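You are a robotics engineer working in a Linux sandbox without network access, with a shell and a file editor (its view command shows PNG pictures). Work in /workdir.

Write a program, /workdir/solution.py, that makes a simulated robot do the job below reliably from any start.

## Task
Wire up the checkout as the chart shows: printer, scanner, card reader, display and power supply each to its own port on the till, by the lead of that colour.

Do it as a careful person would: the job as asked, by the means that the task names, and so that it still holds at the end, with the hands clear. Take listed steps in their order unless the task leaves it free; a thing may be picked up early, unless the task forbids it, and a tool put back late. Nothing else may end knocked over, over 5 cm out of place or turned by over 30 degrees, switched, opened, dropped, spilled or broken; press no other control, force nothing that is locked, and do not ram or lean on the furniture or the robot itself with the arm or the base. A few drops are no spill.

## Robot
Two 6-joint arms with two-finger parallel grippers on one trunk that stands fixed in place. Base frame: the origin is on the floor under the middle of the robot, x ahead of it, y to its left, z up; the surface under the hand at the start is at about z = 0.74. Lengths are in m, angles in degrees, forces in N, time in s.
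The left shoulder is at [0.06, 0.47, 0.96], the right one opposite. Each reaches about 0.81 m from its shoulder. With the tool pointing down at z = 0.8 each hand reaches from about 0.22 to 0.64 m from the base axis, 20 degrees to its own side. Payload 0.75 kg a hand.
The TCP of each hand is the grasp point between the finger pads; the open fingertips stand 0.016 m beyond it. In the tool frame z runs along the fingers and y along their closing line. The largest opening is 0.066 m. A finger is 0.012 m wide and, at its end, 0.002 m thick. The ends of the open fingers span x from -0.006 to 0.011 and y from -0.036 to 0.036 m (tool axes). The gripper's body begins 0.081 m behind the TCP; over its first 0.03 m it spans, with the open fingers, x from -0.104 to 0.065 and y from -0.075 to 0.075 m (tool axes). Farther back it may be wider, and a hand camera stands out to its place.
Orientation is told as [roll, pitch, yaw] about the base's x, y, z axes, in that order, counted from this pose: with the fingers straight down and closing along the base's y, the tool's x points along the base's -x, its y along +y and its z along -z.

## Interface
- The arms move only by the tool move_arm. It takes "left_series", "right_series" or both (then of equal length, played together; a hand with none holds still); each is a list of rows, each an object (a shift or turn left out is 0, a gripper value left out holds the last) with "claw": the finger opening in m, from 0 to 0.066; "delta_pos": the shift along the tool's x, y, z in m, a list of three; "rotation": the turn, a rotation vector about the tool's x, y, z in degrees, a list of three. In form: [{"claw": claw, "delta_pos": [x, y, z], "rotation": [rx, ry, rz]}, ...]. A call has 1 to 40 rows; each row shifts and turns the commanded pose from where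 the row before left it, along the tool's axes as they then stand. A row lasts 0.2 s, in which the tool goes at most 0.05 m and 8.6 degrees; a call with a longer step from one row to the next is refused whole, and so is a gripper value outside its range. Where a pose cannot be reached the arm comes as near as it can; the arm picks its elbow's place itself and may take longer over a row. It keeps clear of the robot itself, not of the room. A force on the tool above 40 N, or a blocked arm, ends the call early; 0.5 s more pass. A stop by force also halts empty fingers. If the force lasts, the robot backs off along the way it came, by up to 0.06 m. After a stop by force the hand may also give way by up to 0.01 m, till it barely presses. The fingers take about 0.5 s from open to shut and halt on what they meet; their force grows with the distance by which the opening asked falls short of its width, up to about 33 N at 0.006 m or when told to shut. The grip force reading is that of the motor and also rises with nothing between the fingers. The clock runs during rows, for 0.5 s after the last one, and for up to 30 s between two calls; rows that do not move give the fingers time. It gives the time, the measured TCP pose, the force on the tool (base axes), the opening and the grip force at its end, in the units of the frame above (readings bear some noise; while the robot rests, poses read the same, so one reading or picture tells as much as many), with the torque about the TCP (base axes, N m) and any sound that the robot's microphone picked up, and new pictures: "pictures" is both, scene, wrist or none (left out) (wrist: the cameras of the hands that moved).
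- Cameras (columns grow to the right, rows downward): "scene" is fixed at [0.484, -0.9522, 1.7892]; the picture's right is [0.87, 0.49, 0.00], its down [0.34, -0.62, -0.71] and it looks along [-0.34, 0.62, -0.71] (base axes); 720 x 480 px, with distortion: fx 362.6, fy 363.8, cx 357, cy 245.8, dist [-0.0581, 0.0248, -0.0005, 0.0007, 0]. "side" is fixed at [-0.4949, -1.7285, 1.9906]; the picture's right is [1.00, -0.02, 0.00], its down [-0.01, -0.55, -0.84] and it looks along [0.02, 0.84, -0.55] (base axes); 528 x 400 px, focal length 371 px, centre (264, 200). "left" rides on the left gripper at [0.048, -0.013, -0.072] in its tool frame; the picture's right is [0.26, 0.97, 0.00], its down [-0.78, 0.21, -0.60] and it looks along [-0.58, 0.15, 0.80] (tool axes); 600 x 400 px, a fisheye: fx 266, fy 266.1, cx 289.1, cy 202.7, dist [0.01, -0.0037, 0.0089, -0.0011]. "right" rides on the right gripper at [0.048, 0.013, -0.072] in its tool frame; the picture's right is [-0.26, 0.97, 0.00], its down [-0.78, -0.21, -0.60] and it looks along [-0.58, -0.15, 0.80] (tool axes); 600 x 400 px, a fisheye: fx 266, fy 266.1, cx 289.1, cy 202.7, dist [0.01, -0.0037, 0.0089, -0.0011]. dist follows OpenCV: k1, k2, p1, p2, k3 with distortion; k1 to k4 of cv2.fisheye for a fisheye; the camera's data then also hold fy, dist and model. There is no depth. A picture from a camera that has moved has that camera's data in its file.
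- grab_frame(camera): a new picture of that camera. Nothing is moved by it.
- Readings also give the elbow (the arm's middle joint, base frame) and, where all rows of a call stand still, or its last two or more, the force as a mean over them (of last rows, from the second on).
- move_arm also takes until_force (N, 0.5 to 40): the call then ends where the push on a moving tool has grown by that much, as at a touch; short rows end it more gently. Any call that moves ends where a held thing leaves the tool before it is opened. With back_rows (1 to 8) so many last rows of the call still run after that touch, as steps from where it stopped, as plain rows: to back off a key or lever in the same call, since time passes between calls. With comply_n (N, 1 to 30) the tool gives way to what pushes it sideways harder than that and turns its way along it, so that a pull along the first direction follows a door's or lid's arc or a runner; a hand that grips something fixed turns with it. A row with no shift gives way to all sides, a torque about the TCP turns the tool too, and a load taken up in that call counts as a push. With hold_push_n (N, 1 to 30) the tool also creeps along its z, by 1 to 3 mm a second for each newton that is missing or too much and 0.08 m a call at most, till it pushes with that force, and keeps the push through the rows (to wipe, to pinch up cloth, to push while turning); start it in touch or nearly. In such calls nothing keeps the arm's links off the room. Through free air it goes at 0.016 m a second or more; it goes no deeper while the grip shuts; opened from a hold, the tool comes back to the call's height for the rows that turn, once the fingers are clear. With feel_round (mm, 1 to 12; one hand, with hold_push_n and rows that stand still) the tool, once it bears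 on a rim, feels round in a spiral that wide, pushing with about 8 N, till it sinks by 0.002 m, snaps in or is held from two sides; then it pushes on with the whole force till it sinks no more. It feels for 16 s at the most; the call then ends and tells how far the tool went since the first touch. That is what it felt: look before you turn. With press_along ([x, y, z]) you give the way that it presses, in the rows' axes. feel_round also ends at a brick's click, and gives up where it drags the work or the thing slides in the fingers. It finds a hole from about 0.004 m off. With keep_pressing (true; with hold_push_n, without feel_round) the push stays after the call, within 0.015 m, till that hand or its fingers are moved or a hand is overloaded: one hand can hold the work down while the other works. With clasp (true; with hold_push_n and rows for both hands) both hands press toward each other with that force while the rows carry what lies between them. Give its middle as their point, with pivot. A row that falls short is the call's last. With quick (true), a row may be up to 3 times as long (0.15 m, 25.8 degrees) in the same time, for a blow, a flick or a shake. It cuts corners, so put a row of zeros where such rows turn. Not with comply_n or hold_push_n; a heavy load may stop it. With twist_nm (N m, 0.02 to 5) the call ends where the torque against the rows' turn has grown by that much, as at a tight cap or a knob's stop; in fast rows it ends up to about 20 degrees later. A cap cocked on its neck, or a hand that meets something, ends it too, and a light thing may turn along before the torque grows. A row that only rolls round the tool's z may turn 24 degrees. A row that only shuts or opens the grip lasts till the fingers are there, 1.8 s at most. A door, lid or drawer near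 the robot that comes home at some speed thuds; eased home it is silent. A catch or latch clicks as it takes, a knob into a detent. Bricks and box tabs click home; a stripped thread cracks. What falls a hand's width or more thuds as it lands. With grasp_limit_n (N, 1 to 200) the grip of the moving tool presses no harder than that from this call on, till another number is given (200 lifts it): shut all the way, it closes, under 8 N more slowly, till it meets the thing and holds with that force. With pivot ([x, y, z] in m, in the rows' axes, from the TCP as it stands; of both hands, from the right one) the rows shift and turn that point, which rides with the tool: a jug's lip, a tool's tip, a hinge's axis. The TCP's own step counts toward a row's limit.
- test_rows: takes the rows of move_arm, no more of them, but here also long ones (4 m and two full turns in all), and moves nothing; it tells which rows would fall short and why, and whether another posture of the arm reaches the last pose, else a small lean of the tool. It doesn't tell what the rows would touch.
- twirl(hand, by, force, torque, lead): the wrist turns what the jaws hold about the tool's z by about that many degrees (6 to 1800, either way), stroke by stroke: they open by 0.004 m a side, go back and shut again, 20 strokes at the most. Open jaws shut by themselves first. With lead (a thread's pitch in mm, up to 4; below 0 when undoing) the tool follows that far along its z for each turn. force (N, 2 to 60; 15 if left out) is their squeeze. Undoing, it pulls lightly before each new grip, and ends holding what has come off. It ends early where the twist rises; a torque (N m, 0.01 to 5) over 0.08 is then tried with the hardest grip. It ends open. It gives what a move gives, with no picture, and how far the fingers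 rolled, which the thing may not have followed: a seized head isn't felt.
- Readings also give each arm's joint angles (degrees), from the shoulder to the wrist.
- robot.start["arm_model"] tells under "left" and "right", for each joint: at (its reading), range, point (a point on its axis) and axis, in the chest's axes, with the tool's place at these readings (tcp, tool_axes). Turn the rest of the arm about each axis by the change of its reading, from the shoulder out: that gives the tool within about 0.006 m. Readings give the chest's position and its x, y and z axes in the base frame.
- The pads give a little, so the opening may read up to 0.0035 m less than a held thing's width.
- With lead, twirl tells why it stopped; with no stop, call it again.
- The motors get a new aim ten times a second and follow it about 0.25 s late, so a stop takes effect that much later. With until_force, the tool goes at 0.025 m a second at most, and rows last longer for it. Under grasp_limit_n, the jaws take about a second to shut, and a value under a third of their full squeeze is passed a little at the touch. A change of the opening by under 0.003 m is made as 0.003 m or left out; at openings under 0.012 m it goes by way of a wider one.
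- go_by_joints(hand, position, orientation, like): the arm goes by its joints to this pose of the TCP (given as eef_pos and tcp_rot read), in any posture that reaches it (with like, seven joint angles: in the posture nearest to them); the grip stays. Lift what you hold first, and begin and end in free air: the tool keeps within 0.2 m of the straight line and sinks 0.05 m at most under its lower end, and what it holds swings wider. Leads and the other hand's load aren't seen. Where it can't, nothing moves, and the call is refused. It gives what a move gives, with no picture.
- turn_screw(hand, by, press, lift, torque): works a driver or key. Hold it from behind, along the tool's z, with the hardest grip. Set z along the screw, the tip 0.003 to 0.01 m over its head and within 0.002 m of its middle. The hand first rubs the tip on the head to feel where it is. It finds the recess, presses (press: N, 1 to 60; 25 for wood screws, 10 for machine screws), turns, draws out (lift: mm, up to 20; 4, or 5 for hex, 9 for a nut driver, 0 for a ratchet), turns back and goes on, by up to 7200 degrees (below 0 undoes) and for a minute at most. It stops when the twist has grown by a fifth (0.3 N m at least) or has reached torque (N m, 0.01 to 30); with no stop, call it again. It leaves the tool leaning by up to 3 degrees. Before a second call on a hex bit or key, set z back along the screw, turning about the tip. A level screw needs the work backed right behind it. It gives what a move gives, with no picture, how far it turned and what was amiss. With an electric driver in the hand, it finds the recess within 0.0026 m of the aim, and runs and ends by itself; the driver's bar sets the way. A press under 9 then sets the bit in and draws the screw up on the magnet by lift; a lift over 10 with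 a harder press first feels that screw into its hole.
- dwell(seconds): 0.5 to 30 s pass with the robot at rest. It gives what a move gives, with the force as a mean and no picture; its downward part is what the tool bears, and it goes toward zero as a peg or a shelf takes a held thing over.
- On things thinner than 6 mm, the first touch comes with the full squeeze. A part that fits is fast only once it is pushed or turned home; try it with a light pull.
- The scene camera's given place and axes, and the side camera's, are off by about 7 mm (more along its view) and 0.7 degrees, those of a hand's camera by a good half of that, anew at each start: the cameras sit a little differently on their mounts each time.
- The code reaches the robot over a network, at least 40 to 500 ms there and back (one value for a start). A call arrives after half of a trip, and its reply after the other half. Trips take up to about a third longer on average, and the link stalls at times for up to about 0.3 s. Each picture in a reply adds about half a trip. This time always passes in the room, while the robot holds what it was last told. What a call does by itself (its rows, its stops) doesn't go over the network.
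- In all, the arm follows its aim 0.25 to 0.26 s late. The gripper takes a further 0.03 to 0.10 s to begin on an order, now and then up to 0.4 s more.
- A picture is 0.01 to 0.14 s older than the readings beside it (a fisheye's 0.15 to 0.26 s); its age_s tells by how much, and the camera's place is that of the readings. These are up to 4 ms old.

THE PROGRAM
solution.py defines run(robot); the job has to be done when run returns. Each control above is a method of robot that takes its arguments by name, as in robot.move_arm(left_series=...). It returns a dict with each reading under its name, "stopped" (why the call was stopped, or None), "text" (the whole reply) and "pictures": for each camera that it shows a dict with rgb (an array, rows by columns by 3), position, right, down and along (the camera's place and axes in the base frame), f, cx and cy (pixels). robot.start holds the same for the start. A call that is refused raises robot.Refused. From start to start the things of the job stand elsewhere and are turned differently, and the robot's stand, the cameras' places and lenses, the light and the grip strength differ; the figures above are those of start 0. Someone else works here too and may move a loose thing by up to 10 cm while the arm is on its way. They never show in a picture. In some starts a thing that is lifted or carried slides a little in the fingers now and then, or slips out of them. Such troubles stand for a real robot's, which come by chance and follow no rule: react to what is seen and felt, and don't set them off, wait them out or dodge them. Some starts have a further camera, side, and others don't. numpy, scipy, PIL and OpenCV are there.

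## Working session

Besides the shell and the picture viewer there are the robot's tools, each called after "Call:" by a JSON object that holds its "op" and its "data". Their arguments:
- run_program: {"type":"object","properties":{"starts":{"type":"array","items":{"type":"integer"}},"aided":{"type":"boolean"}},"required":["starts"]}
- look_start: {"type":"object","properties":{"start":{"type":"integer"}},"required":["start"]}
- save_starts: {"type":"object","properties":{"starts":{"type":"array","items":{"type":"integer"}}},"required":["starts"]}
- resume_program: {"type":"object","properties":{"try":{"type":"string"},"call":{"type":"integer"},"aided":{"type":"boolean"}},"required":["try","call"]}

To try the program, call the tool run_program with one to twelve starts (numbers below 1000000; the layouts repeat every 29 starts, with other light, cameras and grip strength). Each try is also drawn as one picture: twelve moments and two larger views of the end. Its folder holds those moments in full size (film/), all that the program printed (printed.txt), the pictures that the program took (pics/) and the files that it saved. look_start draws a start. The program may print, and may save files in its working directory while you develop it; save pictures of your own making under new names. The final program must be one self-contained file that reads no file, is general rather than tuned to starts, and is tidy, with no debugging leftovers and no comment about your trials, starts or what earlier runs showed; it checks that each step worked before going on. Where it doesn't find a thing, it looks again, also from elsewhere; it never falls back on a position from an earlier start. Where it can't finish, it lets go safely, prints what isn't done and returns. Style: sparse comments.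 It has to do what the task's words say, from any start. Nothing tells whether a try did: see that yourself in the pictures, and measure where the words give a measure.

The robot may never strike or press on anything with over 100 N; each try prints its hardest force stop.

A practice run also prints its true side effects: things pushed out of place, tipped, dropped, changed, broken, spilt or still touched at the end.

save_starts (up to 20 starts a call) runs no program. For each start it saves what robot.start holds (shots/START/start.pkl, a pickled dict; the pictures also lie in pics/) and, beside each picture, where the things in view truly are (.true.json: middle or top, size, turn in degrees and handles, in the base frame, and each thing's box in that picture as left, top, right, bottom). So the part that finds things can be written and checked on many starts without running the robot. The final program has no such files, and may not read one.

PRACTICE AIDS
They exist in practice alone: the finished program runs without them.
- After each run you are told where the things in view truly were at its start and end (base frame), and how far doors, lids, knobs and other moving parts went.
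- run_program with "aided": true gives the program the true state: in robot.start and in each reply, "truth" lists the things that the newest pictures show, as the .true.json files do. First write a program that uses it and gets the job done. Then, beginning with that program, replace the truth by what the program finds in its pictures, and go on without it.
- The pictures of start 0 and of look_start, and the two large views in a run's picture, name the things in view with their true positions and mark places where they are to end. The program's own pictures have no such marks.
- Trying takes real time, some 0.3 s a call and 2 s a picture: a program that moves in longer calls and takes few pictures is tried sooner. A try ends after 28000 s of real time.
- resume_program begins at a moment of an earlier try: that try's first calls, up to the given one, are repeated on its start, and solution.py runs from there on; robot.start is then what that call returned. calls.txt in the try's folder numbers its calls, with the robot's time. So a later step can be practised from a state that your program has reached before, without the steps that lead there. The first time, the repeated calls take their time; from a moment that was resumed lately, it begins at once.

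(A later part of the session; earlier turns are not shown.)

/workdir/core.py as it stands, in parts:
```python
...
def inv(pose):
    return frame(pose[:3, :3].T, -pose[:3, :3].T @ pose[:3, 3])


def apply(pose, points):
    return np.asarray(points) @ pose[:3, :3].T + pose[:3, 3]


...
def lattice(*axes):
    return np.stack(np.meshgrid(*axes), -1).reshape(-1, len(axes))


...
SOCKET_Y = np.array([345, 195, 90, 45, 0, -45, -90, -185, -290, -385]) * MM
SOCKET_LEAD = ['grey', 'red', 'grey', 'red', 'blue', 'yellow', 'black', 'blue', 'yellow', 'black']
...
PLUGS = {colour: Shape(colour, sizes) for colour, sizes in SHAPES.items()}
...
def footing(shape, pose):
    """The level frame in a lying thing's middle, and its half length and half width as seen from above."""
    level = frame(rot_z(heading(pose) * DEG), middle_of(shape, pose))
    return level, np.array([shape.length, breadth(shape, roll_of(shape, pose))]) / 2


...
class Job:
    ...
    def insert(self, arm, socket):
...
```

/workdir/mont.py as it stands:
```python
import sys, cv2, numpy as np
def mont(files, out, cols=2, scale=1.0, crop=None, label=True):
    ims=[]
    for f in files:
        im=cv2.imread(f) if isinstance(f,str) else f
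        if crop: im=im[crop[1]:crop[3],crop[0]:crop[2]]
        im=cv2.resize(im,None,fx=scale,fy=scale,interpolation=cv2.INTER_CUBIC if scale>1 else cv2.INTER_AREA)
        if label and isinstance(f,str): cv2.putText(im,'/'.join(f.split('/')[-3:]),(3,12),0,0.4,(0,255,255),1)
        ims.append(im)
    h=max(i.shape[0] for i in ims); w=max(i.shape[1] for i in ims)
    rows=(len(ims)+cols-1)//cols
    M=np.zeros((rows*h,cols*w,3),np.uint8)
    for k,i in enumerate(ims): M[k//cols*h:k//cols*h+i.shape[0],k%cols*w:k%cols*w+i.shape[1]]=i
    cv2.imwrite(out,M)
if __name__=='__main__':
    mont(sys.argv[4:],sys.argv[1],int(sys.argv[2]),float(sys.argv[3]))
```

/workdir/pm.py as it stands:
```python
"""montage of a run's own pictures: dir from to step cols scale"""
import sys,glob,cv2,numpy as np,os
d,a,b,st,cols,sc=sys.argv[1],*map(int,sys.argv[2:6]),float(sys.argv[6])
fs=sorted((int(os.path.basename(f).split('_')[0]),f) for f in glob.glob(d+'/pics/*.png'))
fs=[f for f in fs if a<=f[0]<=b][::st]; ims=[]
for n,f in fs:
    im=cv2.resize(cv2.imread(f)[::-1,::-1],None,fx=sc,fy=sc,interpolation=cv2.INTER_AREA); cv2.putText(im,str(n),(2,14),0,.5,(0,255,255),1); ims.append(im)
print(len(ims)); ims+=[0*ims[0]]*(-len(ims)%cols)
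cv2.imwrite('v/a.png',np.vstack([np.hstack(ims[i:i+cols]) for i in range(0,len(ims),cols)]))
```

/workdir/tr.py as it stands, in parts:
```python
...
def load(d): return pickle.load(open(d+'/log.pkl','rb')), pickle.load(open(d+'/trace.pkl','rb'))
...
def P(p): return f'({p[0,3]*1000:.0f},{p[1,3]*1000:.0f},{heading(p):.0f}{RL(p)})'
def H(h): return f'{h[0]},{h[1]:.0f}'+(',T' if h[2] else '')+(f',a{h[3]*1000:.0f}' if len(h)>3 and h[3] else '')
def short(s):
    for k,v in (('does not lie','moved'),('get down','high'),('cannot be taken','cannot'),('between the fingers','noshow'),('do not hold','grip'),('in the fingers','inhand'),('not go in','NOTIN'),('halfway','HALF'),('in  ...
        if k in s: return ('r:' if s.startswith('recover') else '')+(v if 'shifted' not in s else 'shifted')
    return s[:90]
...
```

View /workdir/v/a.png

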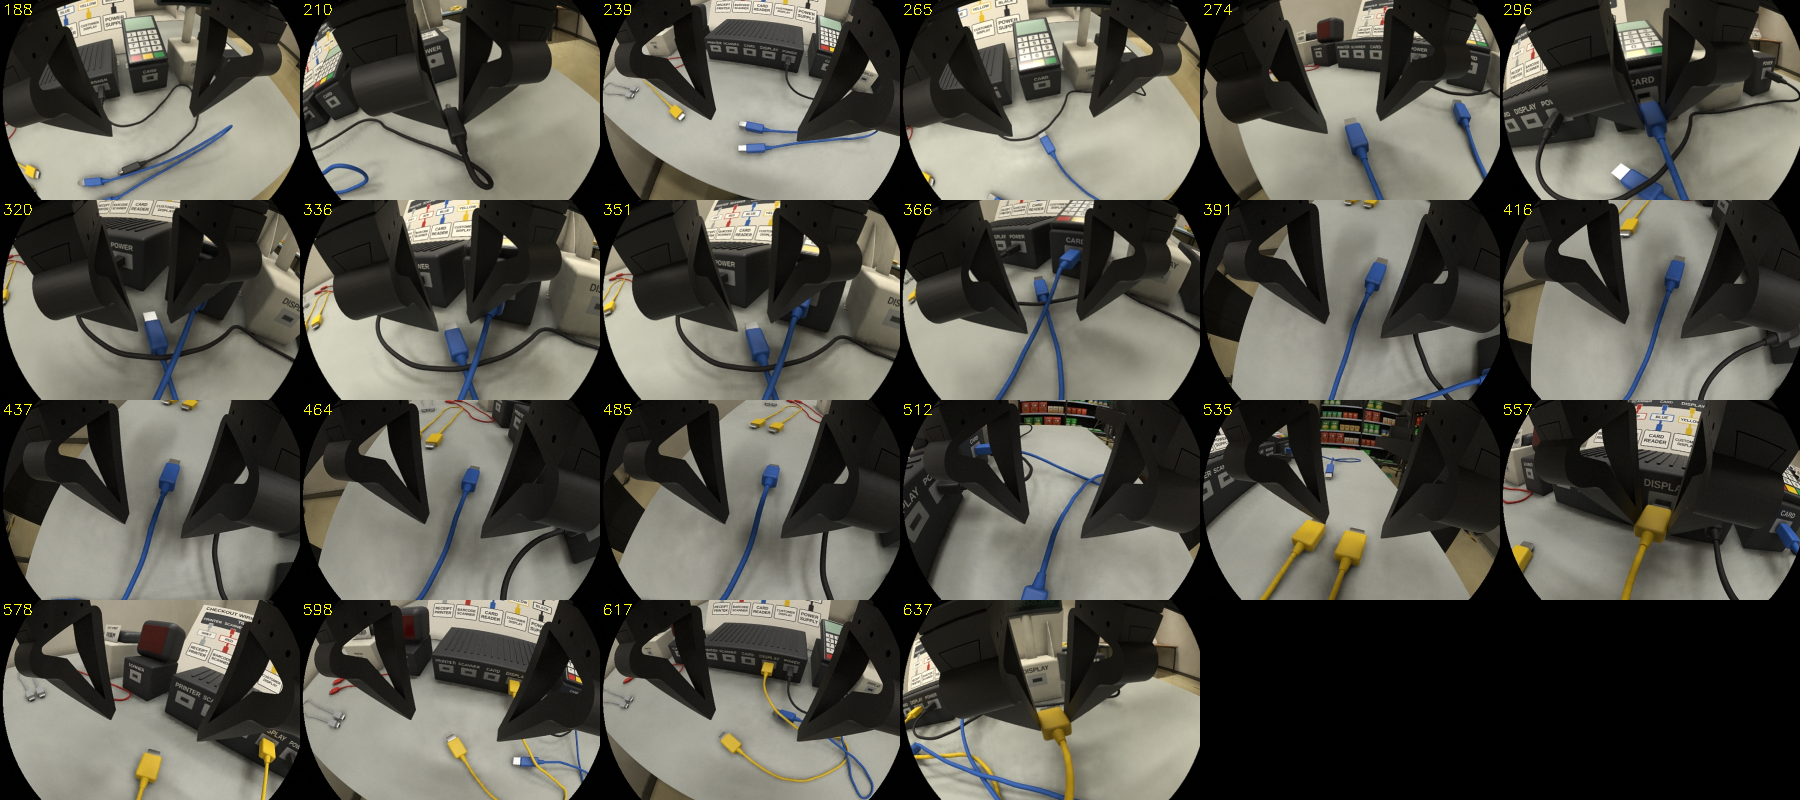

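```bash
cd /workdir && cat x7.py | head -30; ls runs/023_start162/pics | grep png | sed 's/_\(.\).*/\1/' | sort -n | awk '$1+0>355 && $1+0<530' | tr '\n' ' '; echo; ls runs/023_start158/pics | grep png | sed 's/_\(.\).*/\1/' | sort -n | awk '$1+0>560 && $1+0<700' | tr '\n' ' '; python tr.py v runs/024_start158:495:1010 | cut -c1-150;  python vw.py runs/024_start158 495 720 down 6 0.5
```

```text
import pickle
def run(robot):
    job = Job(robot); out = []
    rng = np.random.default_rng(1)
    for arm in job.arms:
        arm.jump(job.in_base(arm, 0.33, 0.3, 0.98))
    for claw in (0.042, 0.012):
      for arm in job.arms:
        arm.grip(claw)
        n = 0
        while n < (220 if claw > 0.02 else 80):
            x, y, pitch, yaw, lean = rng.uniform(0.17, 0.28), arm.side * rng.uniform(-0.05, 0.5), rng.uniform(-40, 15), rng.uniform(-170, 170), rng.uniform(-25, 25)
            poses = [hand_pose((x, y, z), pitch, yaw, lean) for z in np.arange(0.93, 0.749, -0.005)]
            qs = [inverse(arm.side, p) for p in (poses[0], poses[-1])]
            if arm.ease(*[inv(arm.row) @ p for p in (poses[0], poses[-1])]) < 0 or abs(qs[0][5] - qs[1][5]) > 3: continue
            if min(arm.gaps(inv(arm.row) @ poses[-1], claw)[1], 1) > 0.05: continue
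            mid = forward(arm.side, (arm.q + qs[0]) / 2)
            rows, cur = [], arm.command
            for p in [shift(z=0.03) @ mid] + poses:
                s = untwist(inv(cur) @ p); cur = p
                rows.append({'delta_pos': s[:3].tolist(), 'rotation': (s[3:] / DEG).tolist()})
            try: r = robot.test_rows(**{arm.name + '_series': rows})
            except robot.Refused as e: r = {'text': 'REF ' + str(e)}
            out.append((arm.name, claw, x, y, pitch, yaw, lean, r['text'])); n += 1
    pickle.dump(out, open('body.pkl', 'wb'))
362r 364r 366r 386l 389l 391l 412l 414l 416l 433l 435l 437l 460l 462l 464l 481l 483l 485l 508l 510l 512l 
567l 569l 571l 586l 589l 595l 623l 625l 627l 629l 633l 654l 656l 658l 660l 662l 679l 681l 683l 685l 
===== runs/024_start158 [489.   91.4 736.8] [6] 
#498 rel0 l-35,-8,T,a8 -0.7 (-33,311,131)->[-100.   343.3]-90 cannot 
#510 rel0 l-35,-8,T,a8 -0.8 (-33,311,132)->[-100.   373.3]-90 >l-25,-25,T,a8 -0.8 (-35,308,137r-11) a place is out of the left hand's reach 
#525 rel0 l-35,-8,T,a8 -0.6 (-33,311,132)->[-100.   343.3]-90 cannot 
#539 haul0 l0,0 1.5 (-118,196,102)->[-95. 220.]135 o-2.2 
#583 haul0 l0,0 1.5 (-104,225,115)->[-55. 480.]-78 o-2.1 
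#630 haul0 l0,0 1.6 (-67,501,-17)->[-95. 540.]-23 
#673 haul0 l-12,0 1.6 (-88,535,-48)->[-75. 500.]-44 
#721 haul0 l0,0 1.5 (-88,507,-20)->[-55. 520.]-23 o-2.1 
#768 haul0 l0,0 1.5 (-50,519,-34)->[-95. 520.]-31 
#814 haul0 l0,0 1.7 (-104,525,-21)->[-55. 500.]-22 o-2.1 
#861 2 l-25,0 1.0 (-138,286,-82) >l-25,0 0.9 (-137,284,-81) OK 
#923 tug0 l0,0 1.5 (-110,229,25)->[-157.9  123.6]60 o-2.0 
#946 tug0 l-12,0 1.5 (-154,129,63)->[-100.   210.9]90 
#975 tug0 l0,0 0.6 (-121,208,32)->[-137.9   86.4]-60 o-2.2 CAUGHT 
#1006 0 l-10,0 0.8 (-117,267,99) >l-15,6 0.7 (-118,267,99) 
```

View /workdir/v/a.png

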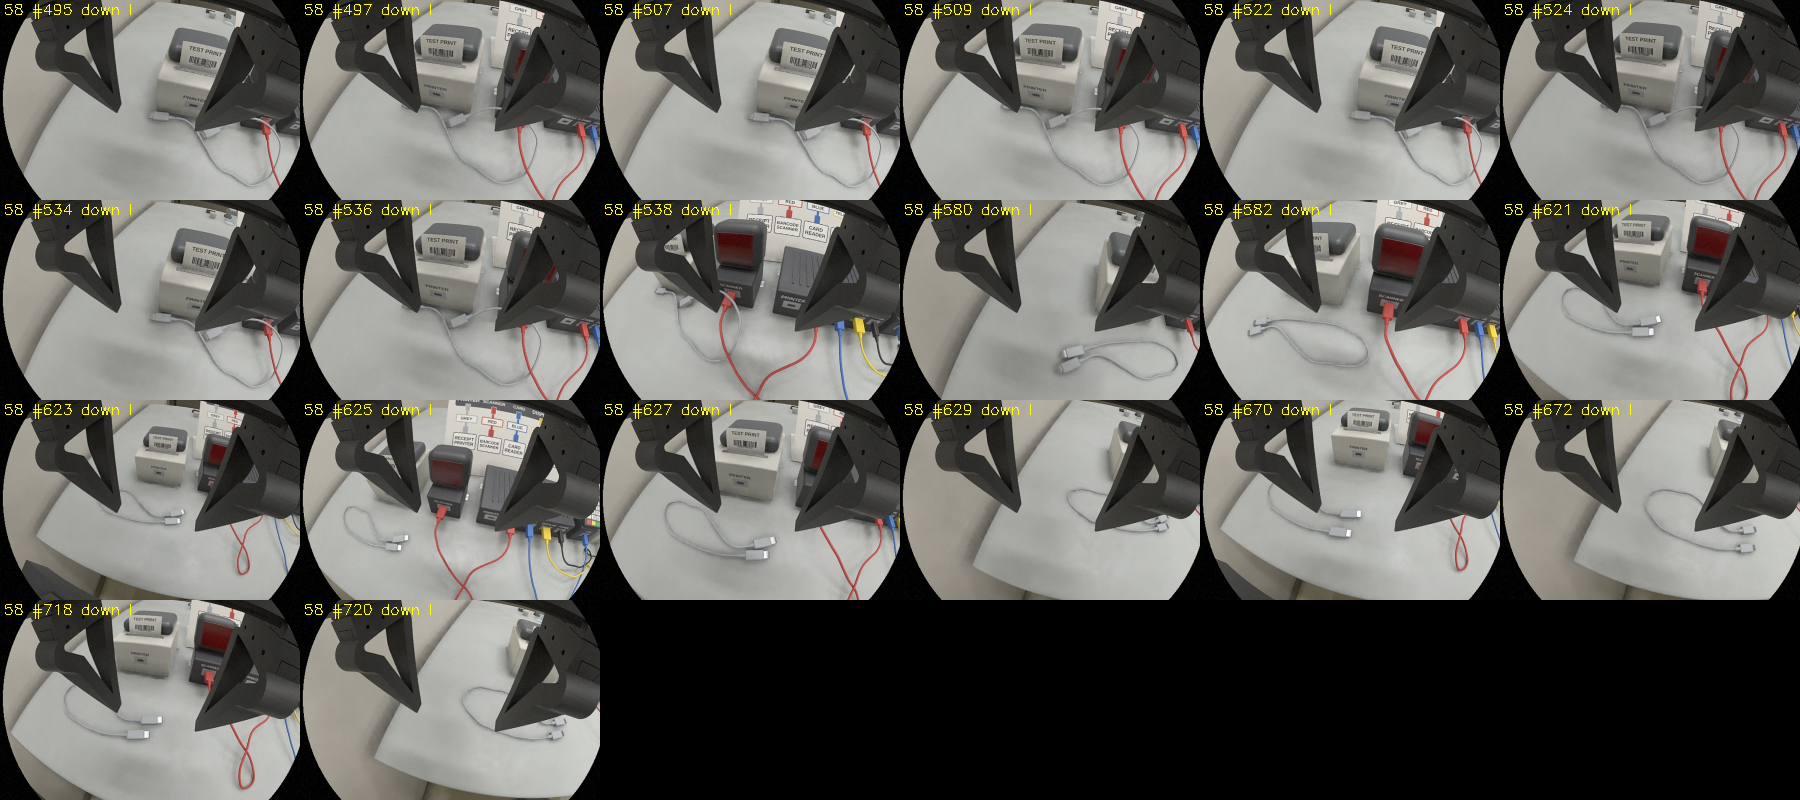

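```bash
cd /workdir && python pm.py runs/023_start158 567 657 1 4 0.75; cp v/a.png v/b.png; python pm.py runs/023_start158 760 1290 5 6 0.5;  python -c "
import cv2,numpy as np
a,b=cv2.imread('v/a.png'),cv2.imread('v/b.png'); w=max(a.shape[1],b.shape[1]); p=lambda i:np.pad(i,((0,0),(0,w-i.shape[1]),(0,0))); cv2.imwrite('v/a.png',np.vstack([p(b),p(a)]))"
```

```text
13
20
```

View /workdir/v/a.png

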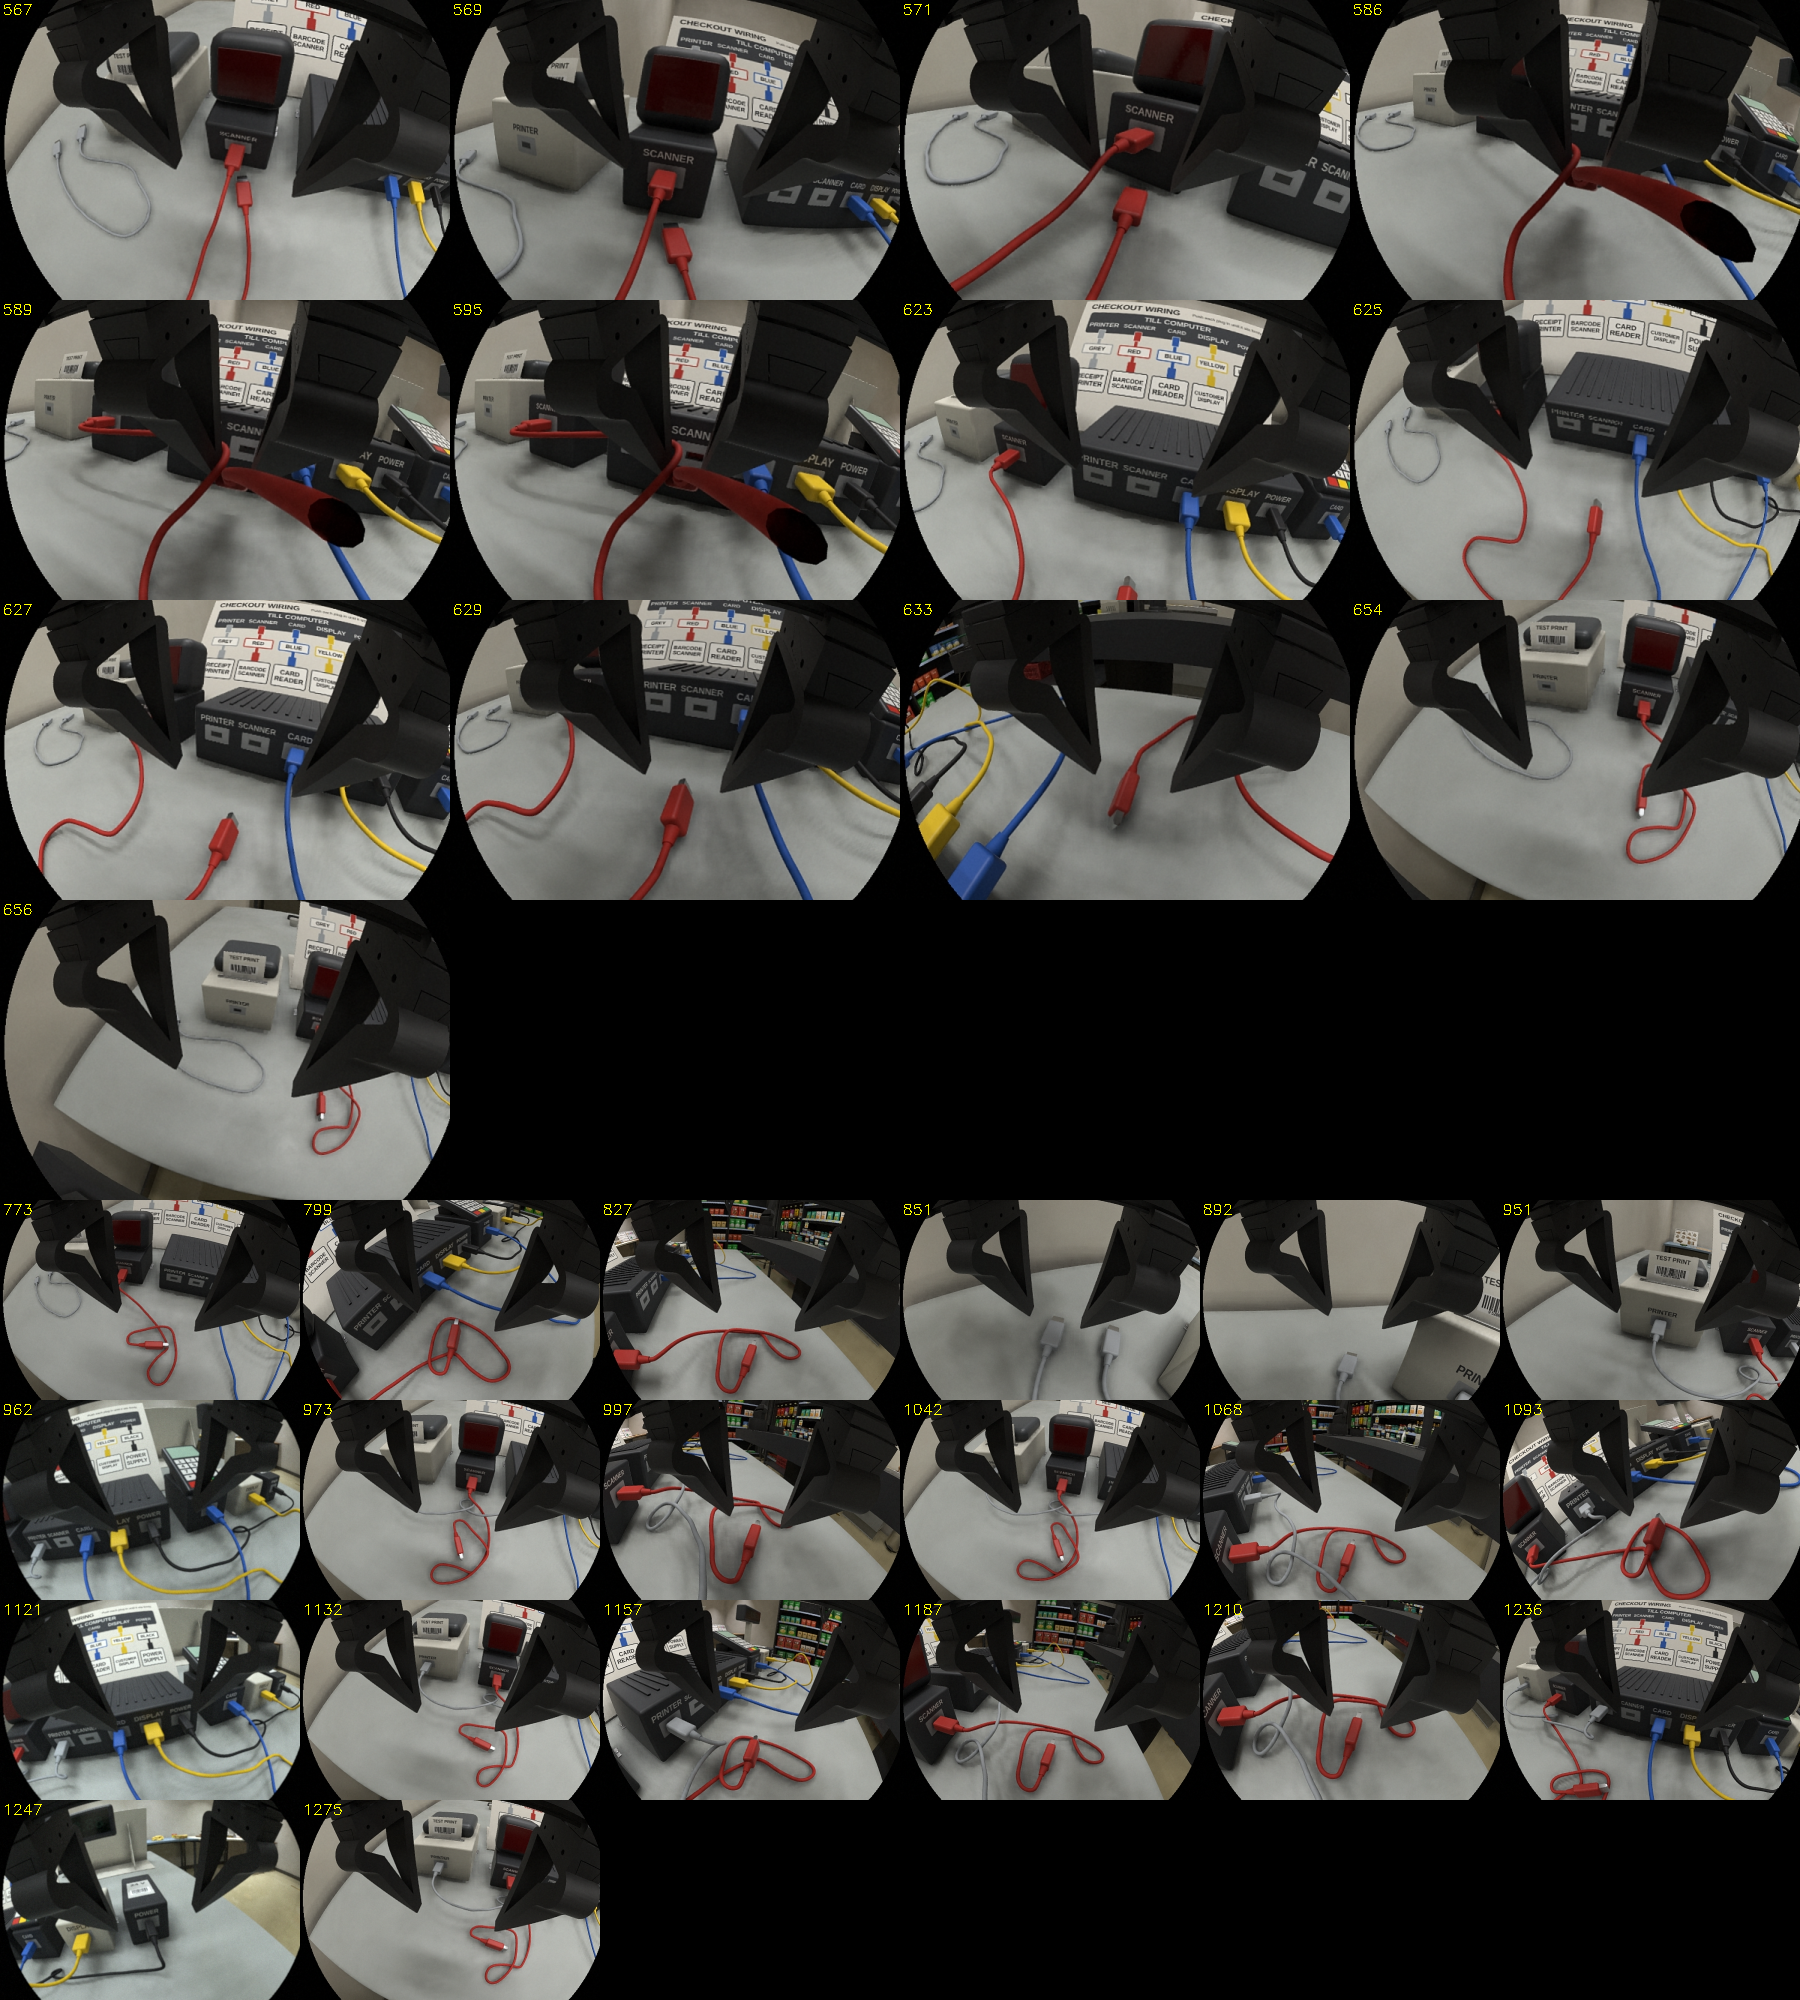

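```bash
cd /workdir && cat > /tmp/t.py <<'EOF'
import sys,glob; sys.path.insert(0,'/workdir')
from tr import *
rows=[]; H=[]
for d in sorted(glob.glob('runs/01[89]_start*')+glob.glob('runs/02[0124]_start*')):
    try: T=pickle.load(open(d+'/trace.pkl','rb'))
    except Exception: continue
    seated=set(); cur=None
    for t in T:
        if t[0]=='plan': cur=None; k=t[1]; n=t[8] if len(t)>8 else 0; sh=PLUGS[SOCKET_LEAD[k]]; hs=[]
        if t[0]=='replan' and seated:
            lv,half=footing(sh,t[4])
            best=None
            for j in seated:
                pts=apply(inv(lv),lattice(np.arange(-0.09,-0.01,0.005),[SOCKET_Y[j]],[0]))
                ok=np.abs(pts[:,0]+0.008)<0.02
                if ok.any():
                    g=np.abs(pts[ok,1]).min()-half[1]
                    if best is None or g<best[0]: best=(g,j)
            if best and best[0]<0.02: cur=[round(best[0]*1000),d[5:],n,k,best[1],P(t[4]),'rel' if t[5] is not None else '']; rows.append(cur)
        if t[0]=='view' and t[1]=='hand' and len(t)>8 and d[5:8]<'023': hs.append(t[8]); H.append((t[8],d[5:],t[3],t[6]))
        if t[0]=='seated':
            seated.add(t[1])
            if cur: cur.append('OK'); cur=None
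        if t[0]=='view' and t[1]=='stuck' and cur: cur.append('x')
        if t[0]=='trouble' and cur: cur.append(short(t[2])[:12]); cur=None
for r in sorted(rows): print(*r)
for c in PLUGS:
    h=np.array([x[0] for x in H if x[3]==c]); print(c,len(h),np.percentile(h,[1,5,50]))
print([(round(h[0]),*h[1:]) for h in sorted(H)[:16]])
EOF
python /tmp/t.py
```

```text
-10 021_start84 548 8 4 (-59,-37,-79) rel high
-9 021_start84 529 8 4 (-71,-33,-86) rel high
-9 021_start84 570 8 4 (-53,-39,-77) rel high
-9 022_start84 481 8 6 (-75,-104,-37)  force
-7 021_start145 509 0 1 (-74,211,78)  OK
-7 021_start86 483 8 4 (-95,-6,-99) rel
-6 018_start101 345 4 7 (-112,-192,-172) rel
-6 020_start119 242 4 6 (-85,-84,38)  OK
-4 021_start81 695 2 0 (-44,343,31)  CAUGHT
4 022_start157 426 8 4 (-44,15,-2)  slipped
7 020_start78 355 5 6 (-60,-71,1)  OK
8 021_start104 486 4 7 (-61,-140,79r-89) rel
11 021_start81 721 2 0 (-74,331,29)  OK
12 022_start157 444 8 4 (-58,35,19)  OK
13 021_start80 292 4 6 (-84,-90,98r90) rel high
14 021_start84 423 4 6 (-88,-44,58)  OK
14 022_start156 445 8 5 (-125,-71,-109) rel
14 022_start157 650 0 1 (-99,169,-53)  OK
18 018_start101 366 4 7 (-106,-149,70r-33) rel
18 021_start84 242 9 6 (-107,-67,68) rel
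19 020_start119 350 8 4 (-109,23,49)  OK
grey 225 [ 4.4 13.2 20.1]
red 203 [16.7 17.7 22.7]
blue 209 [ 7.9 17.1 23.5]
yellow 225 [12.7 15.7 22. ]
black 194 [ 4.5  7.  14. ]
[(2, '022_start84', 793, 'blue'), (3, '022_start153', 224, 'black'), (4, '021_start81', 737, 'grey'), (4, '020_start88', 138, 'black'), (4, '018_start103', 690, 'grey'), (4, '018_start103', 714, 'grey'), (5, '021_start106', 144, 'black'), (5, '018_start103', 723, 'grey'), (5, '021_start86', 234, 'black'), (6, '018_start103', 650, 'grey'), (6, '018_start103', 681, 'grey'), (6, '021_start86', 294, 'black'), (6, '018_start111', 192, 'black'), (6, '021_start104', 811, 'grey'), (6, '021_start86', 264, 'black'), (6, '020_start89', 118, 'black')]
```

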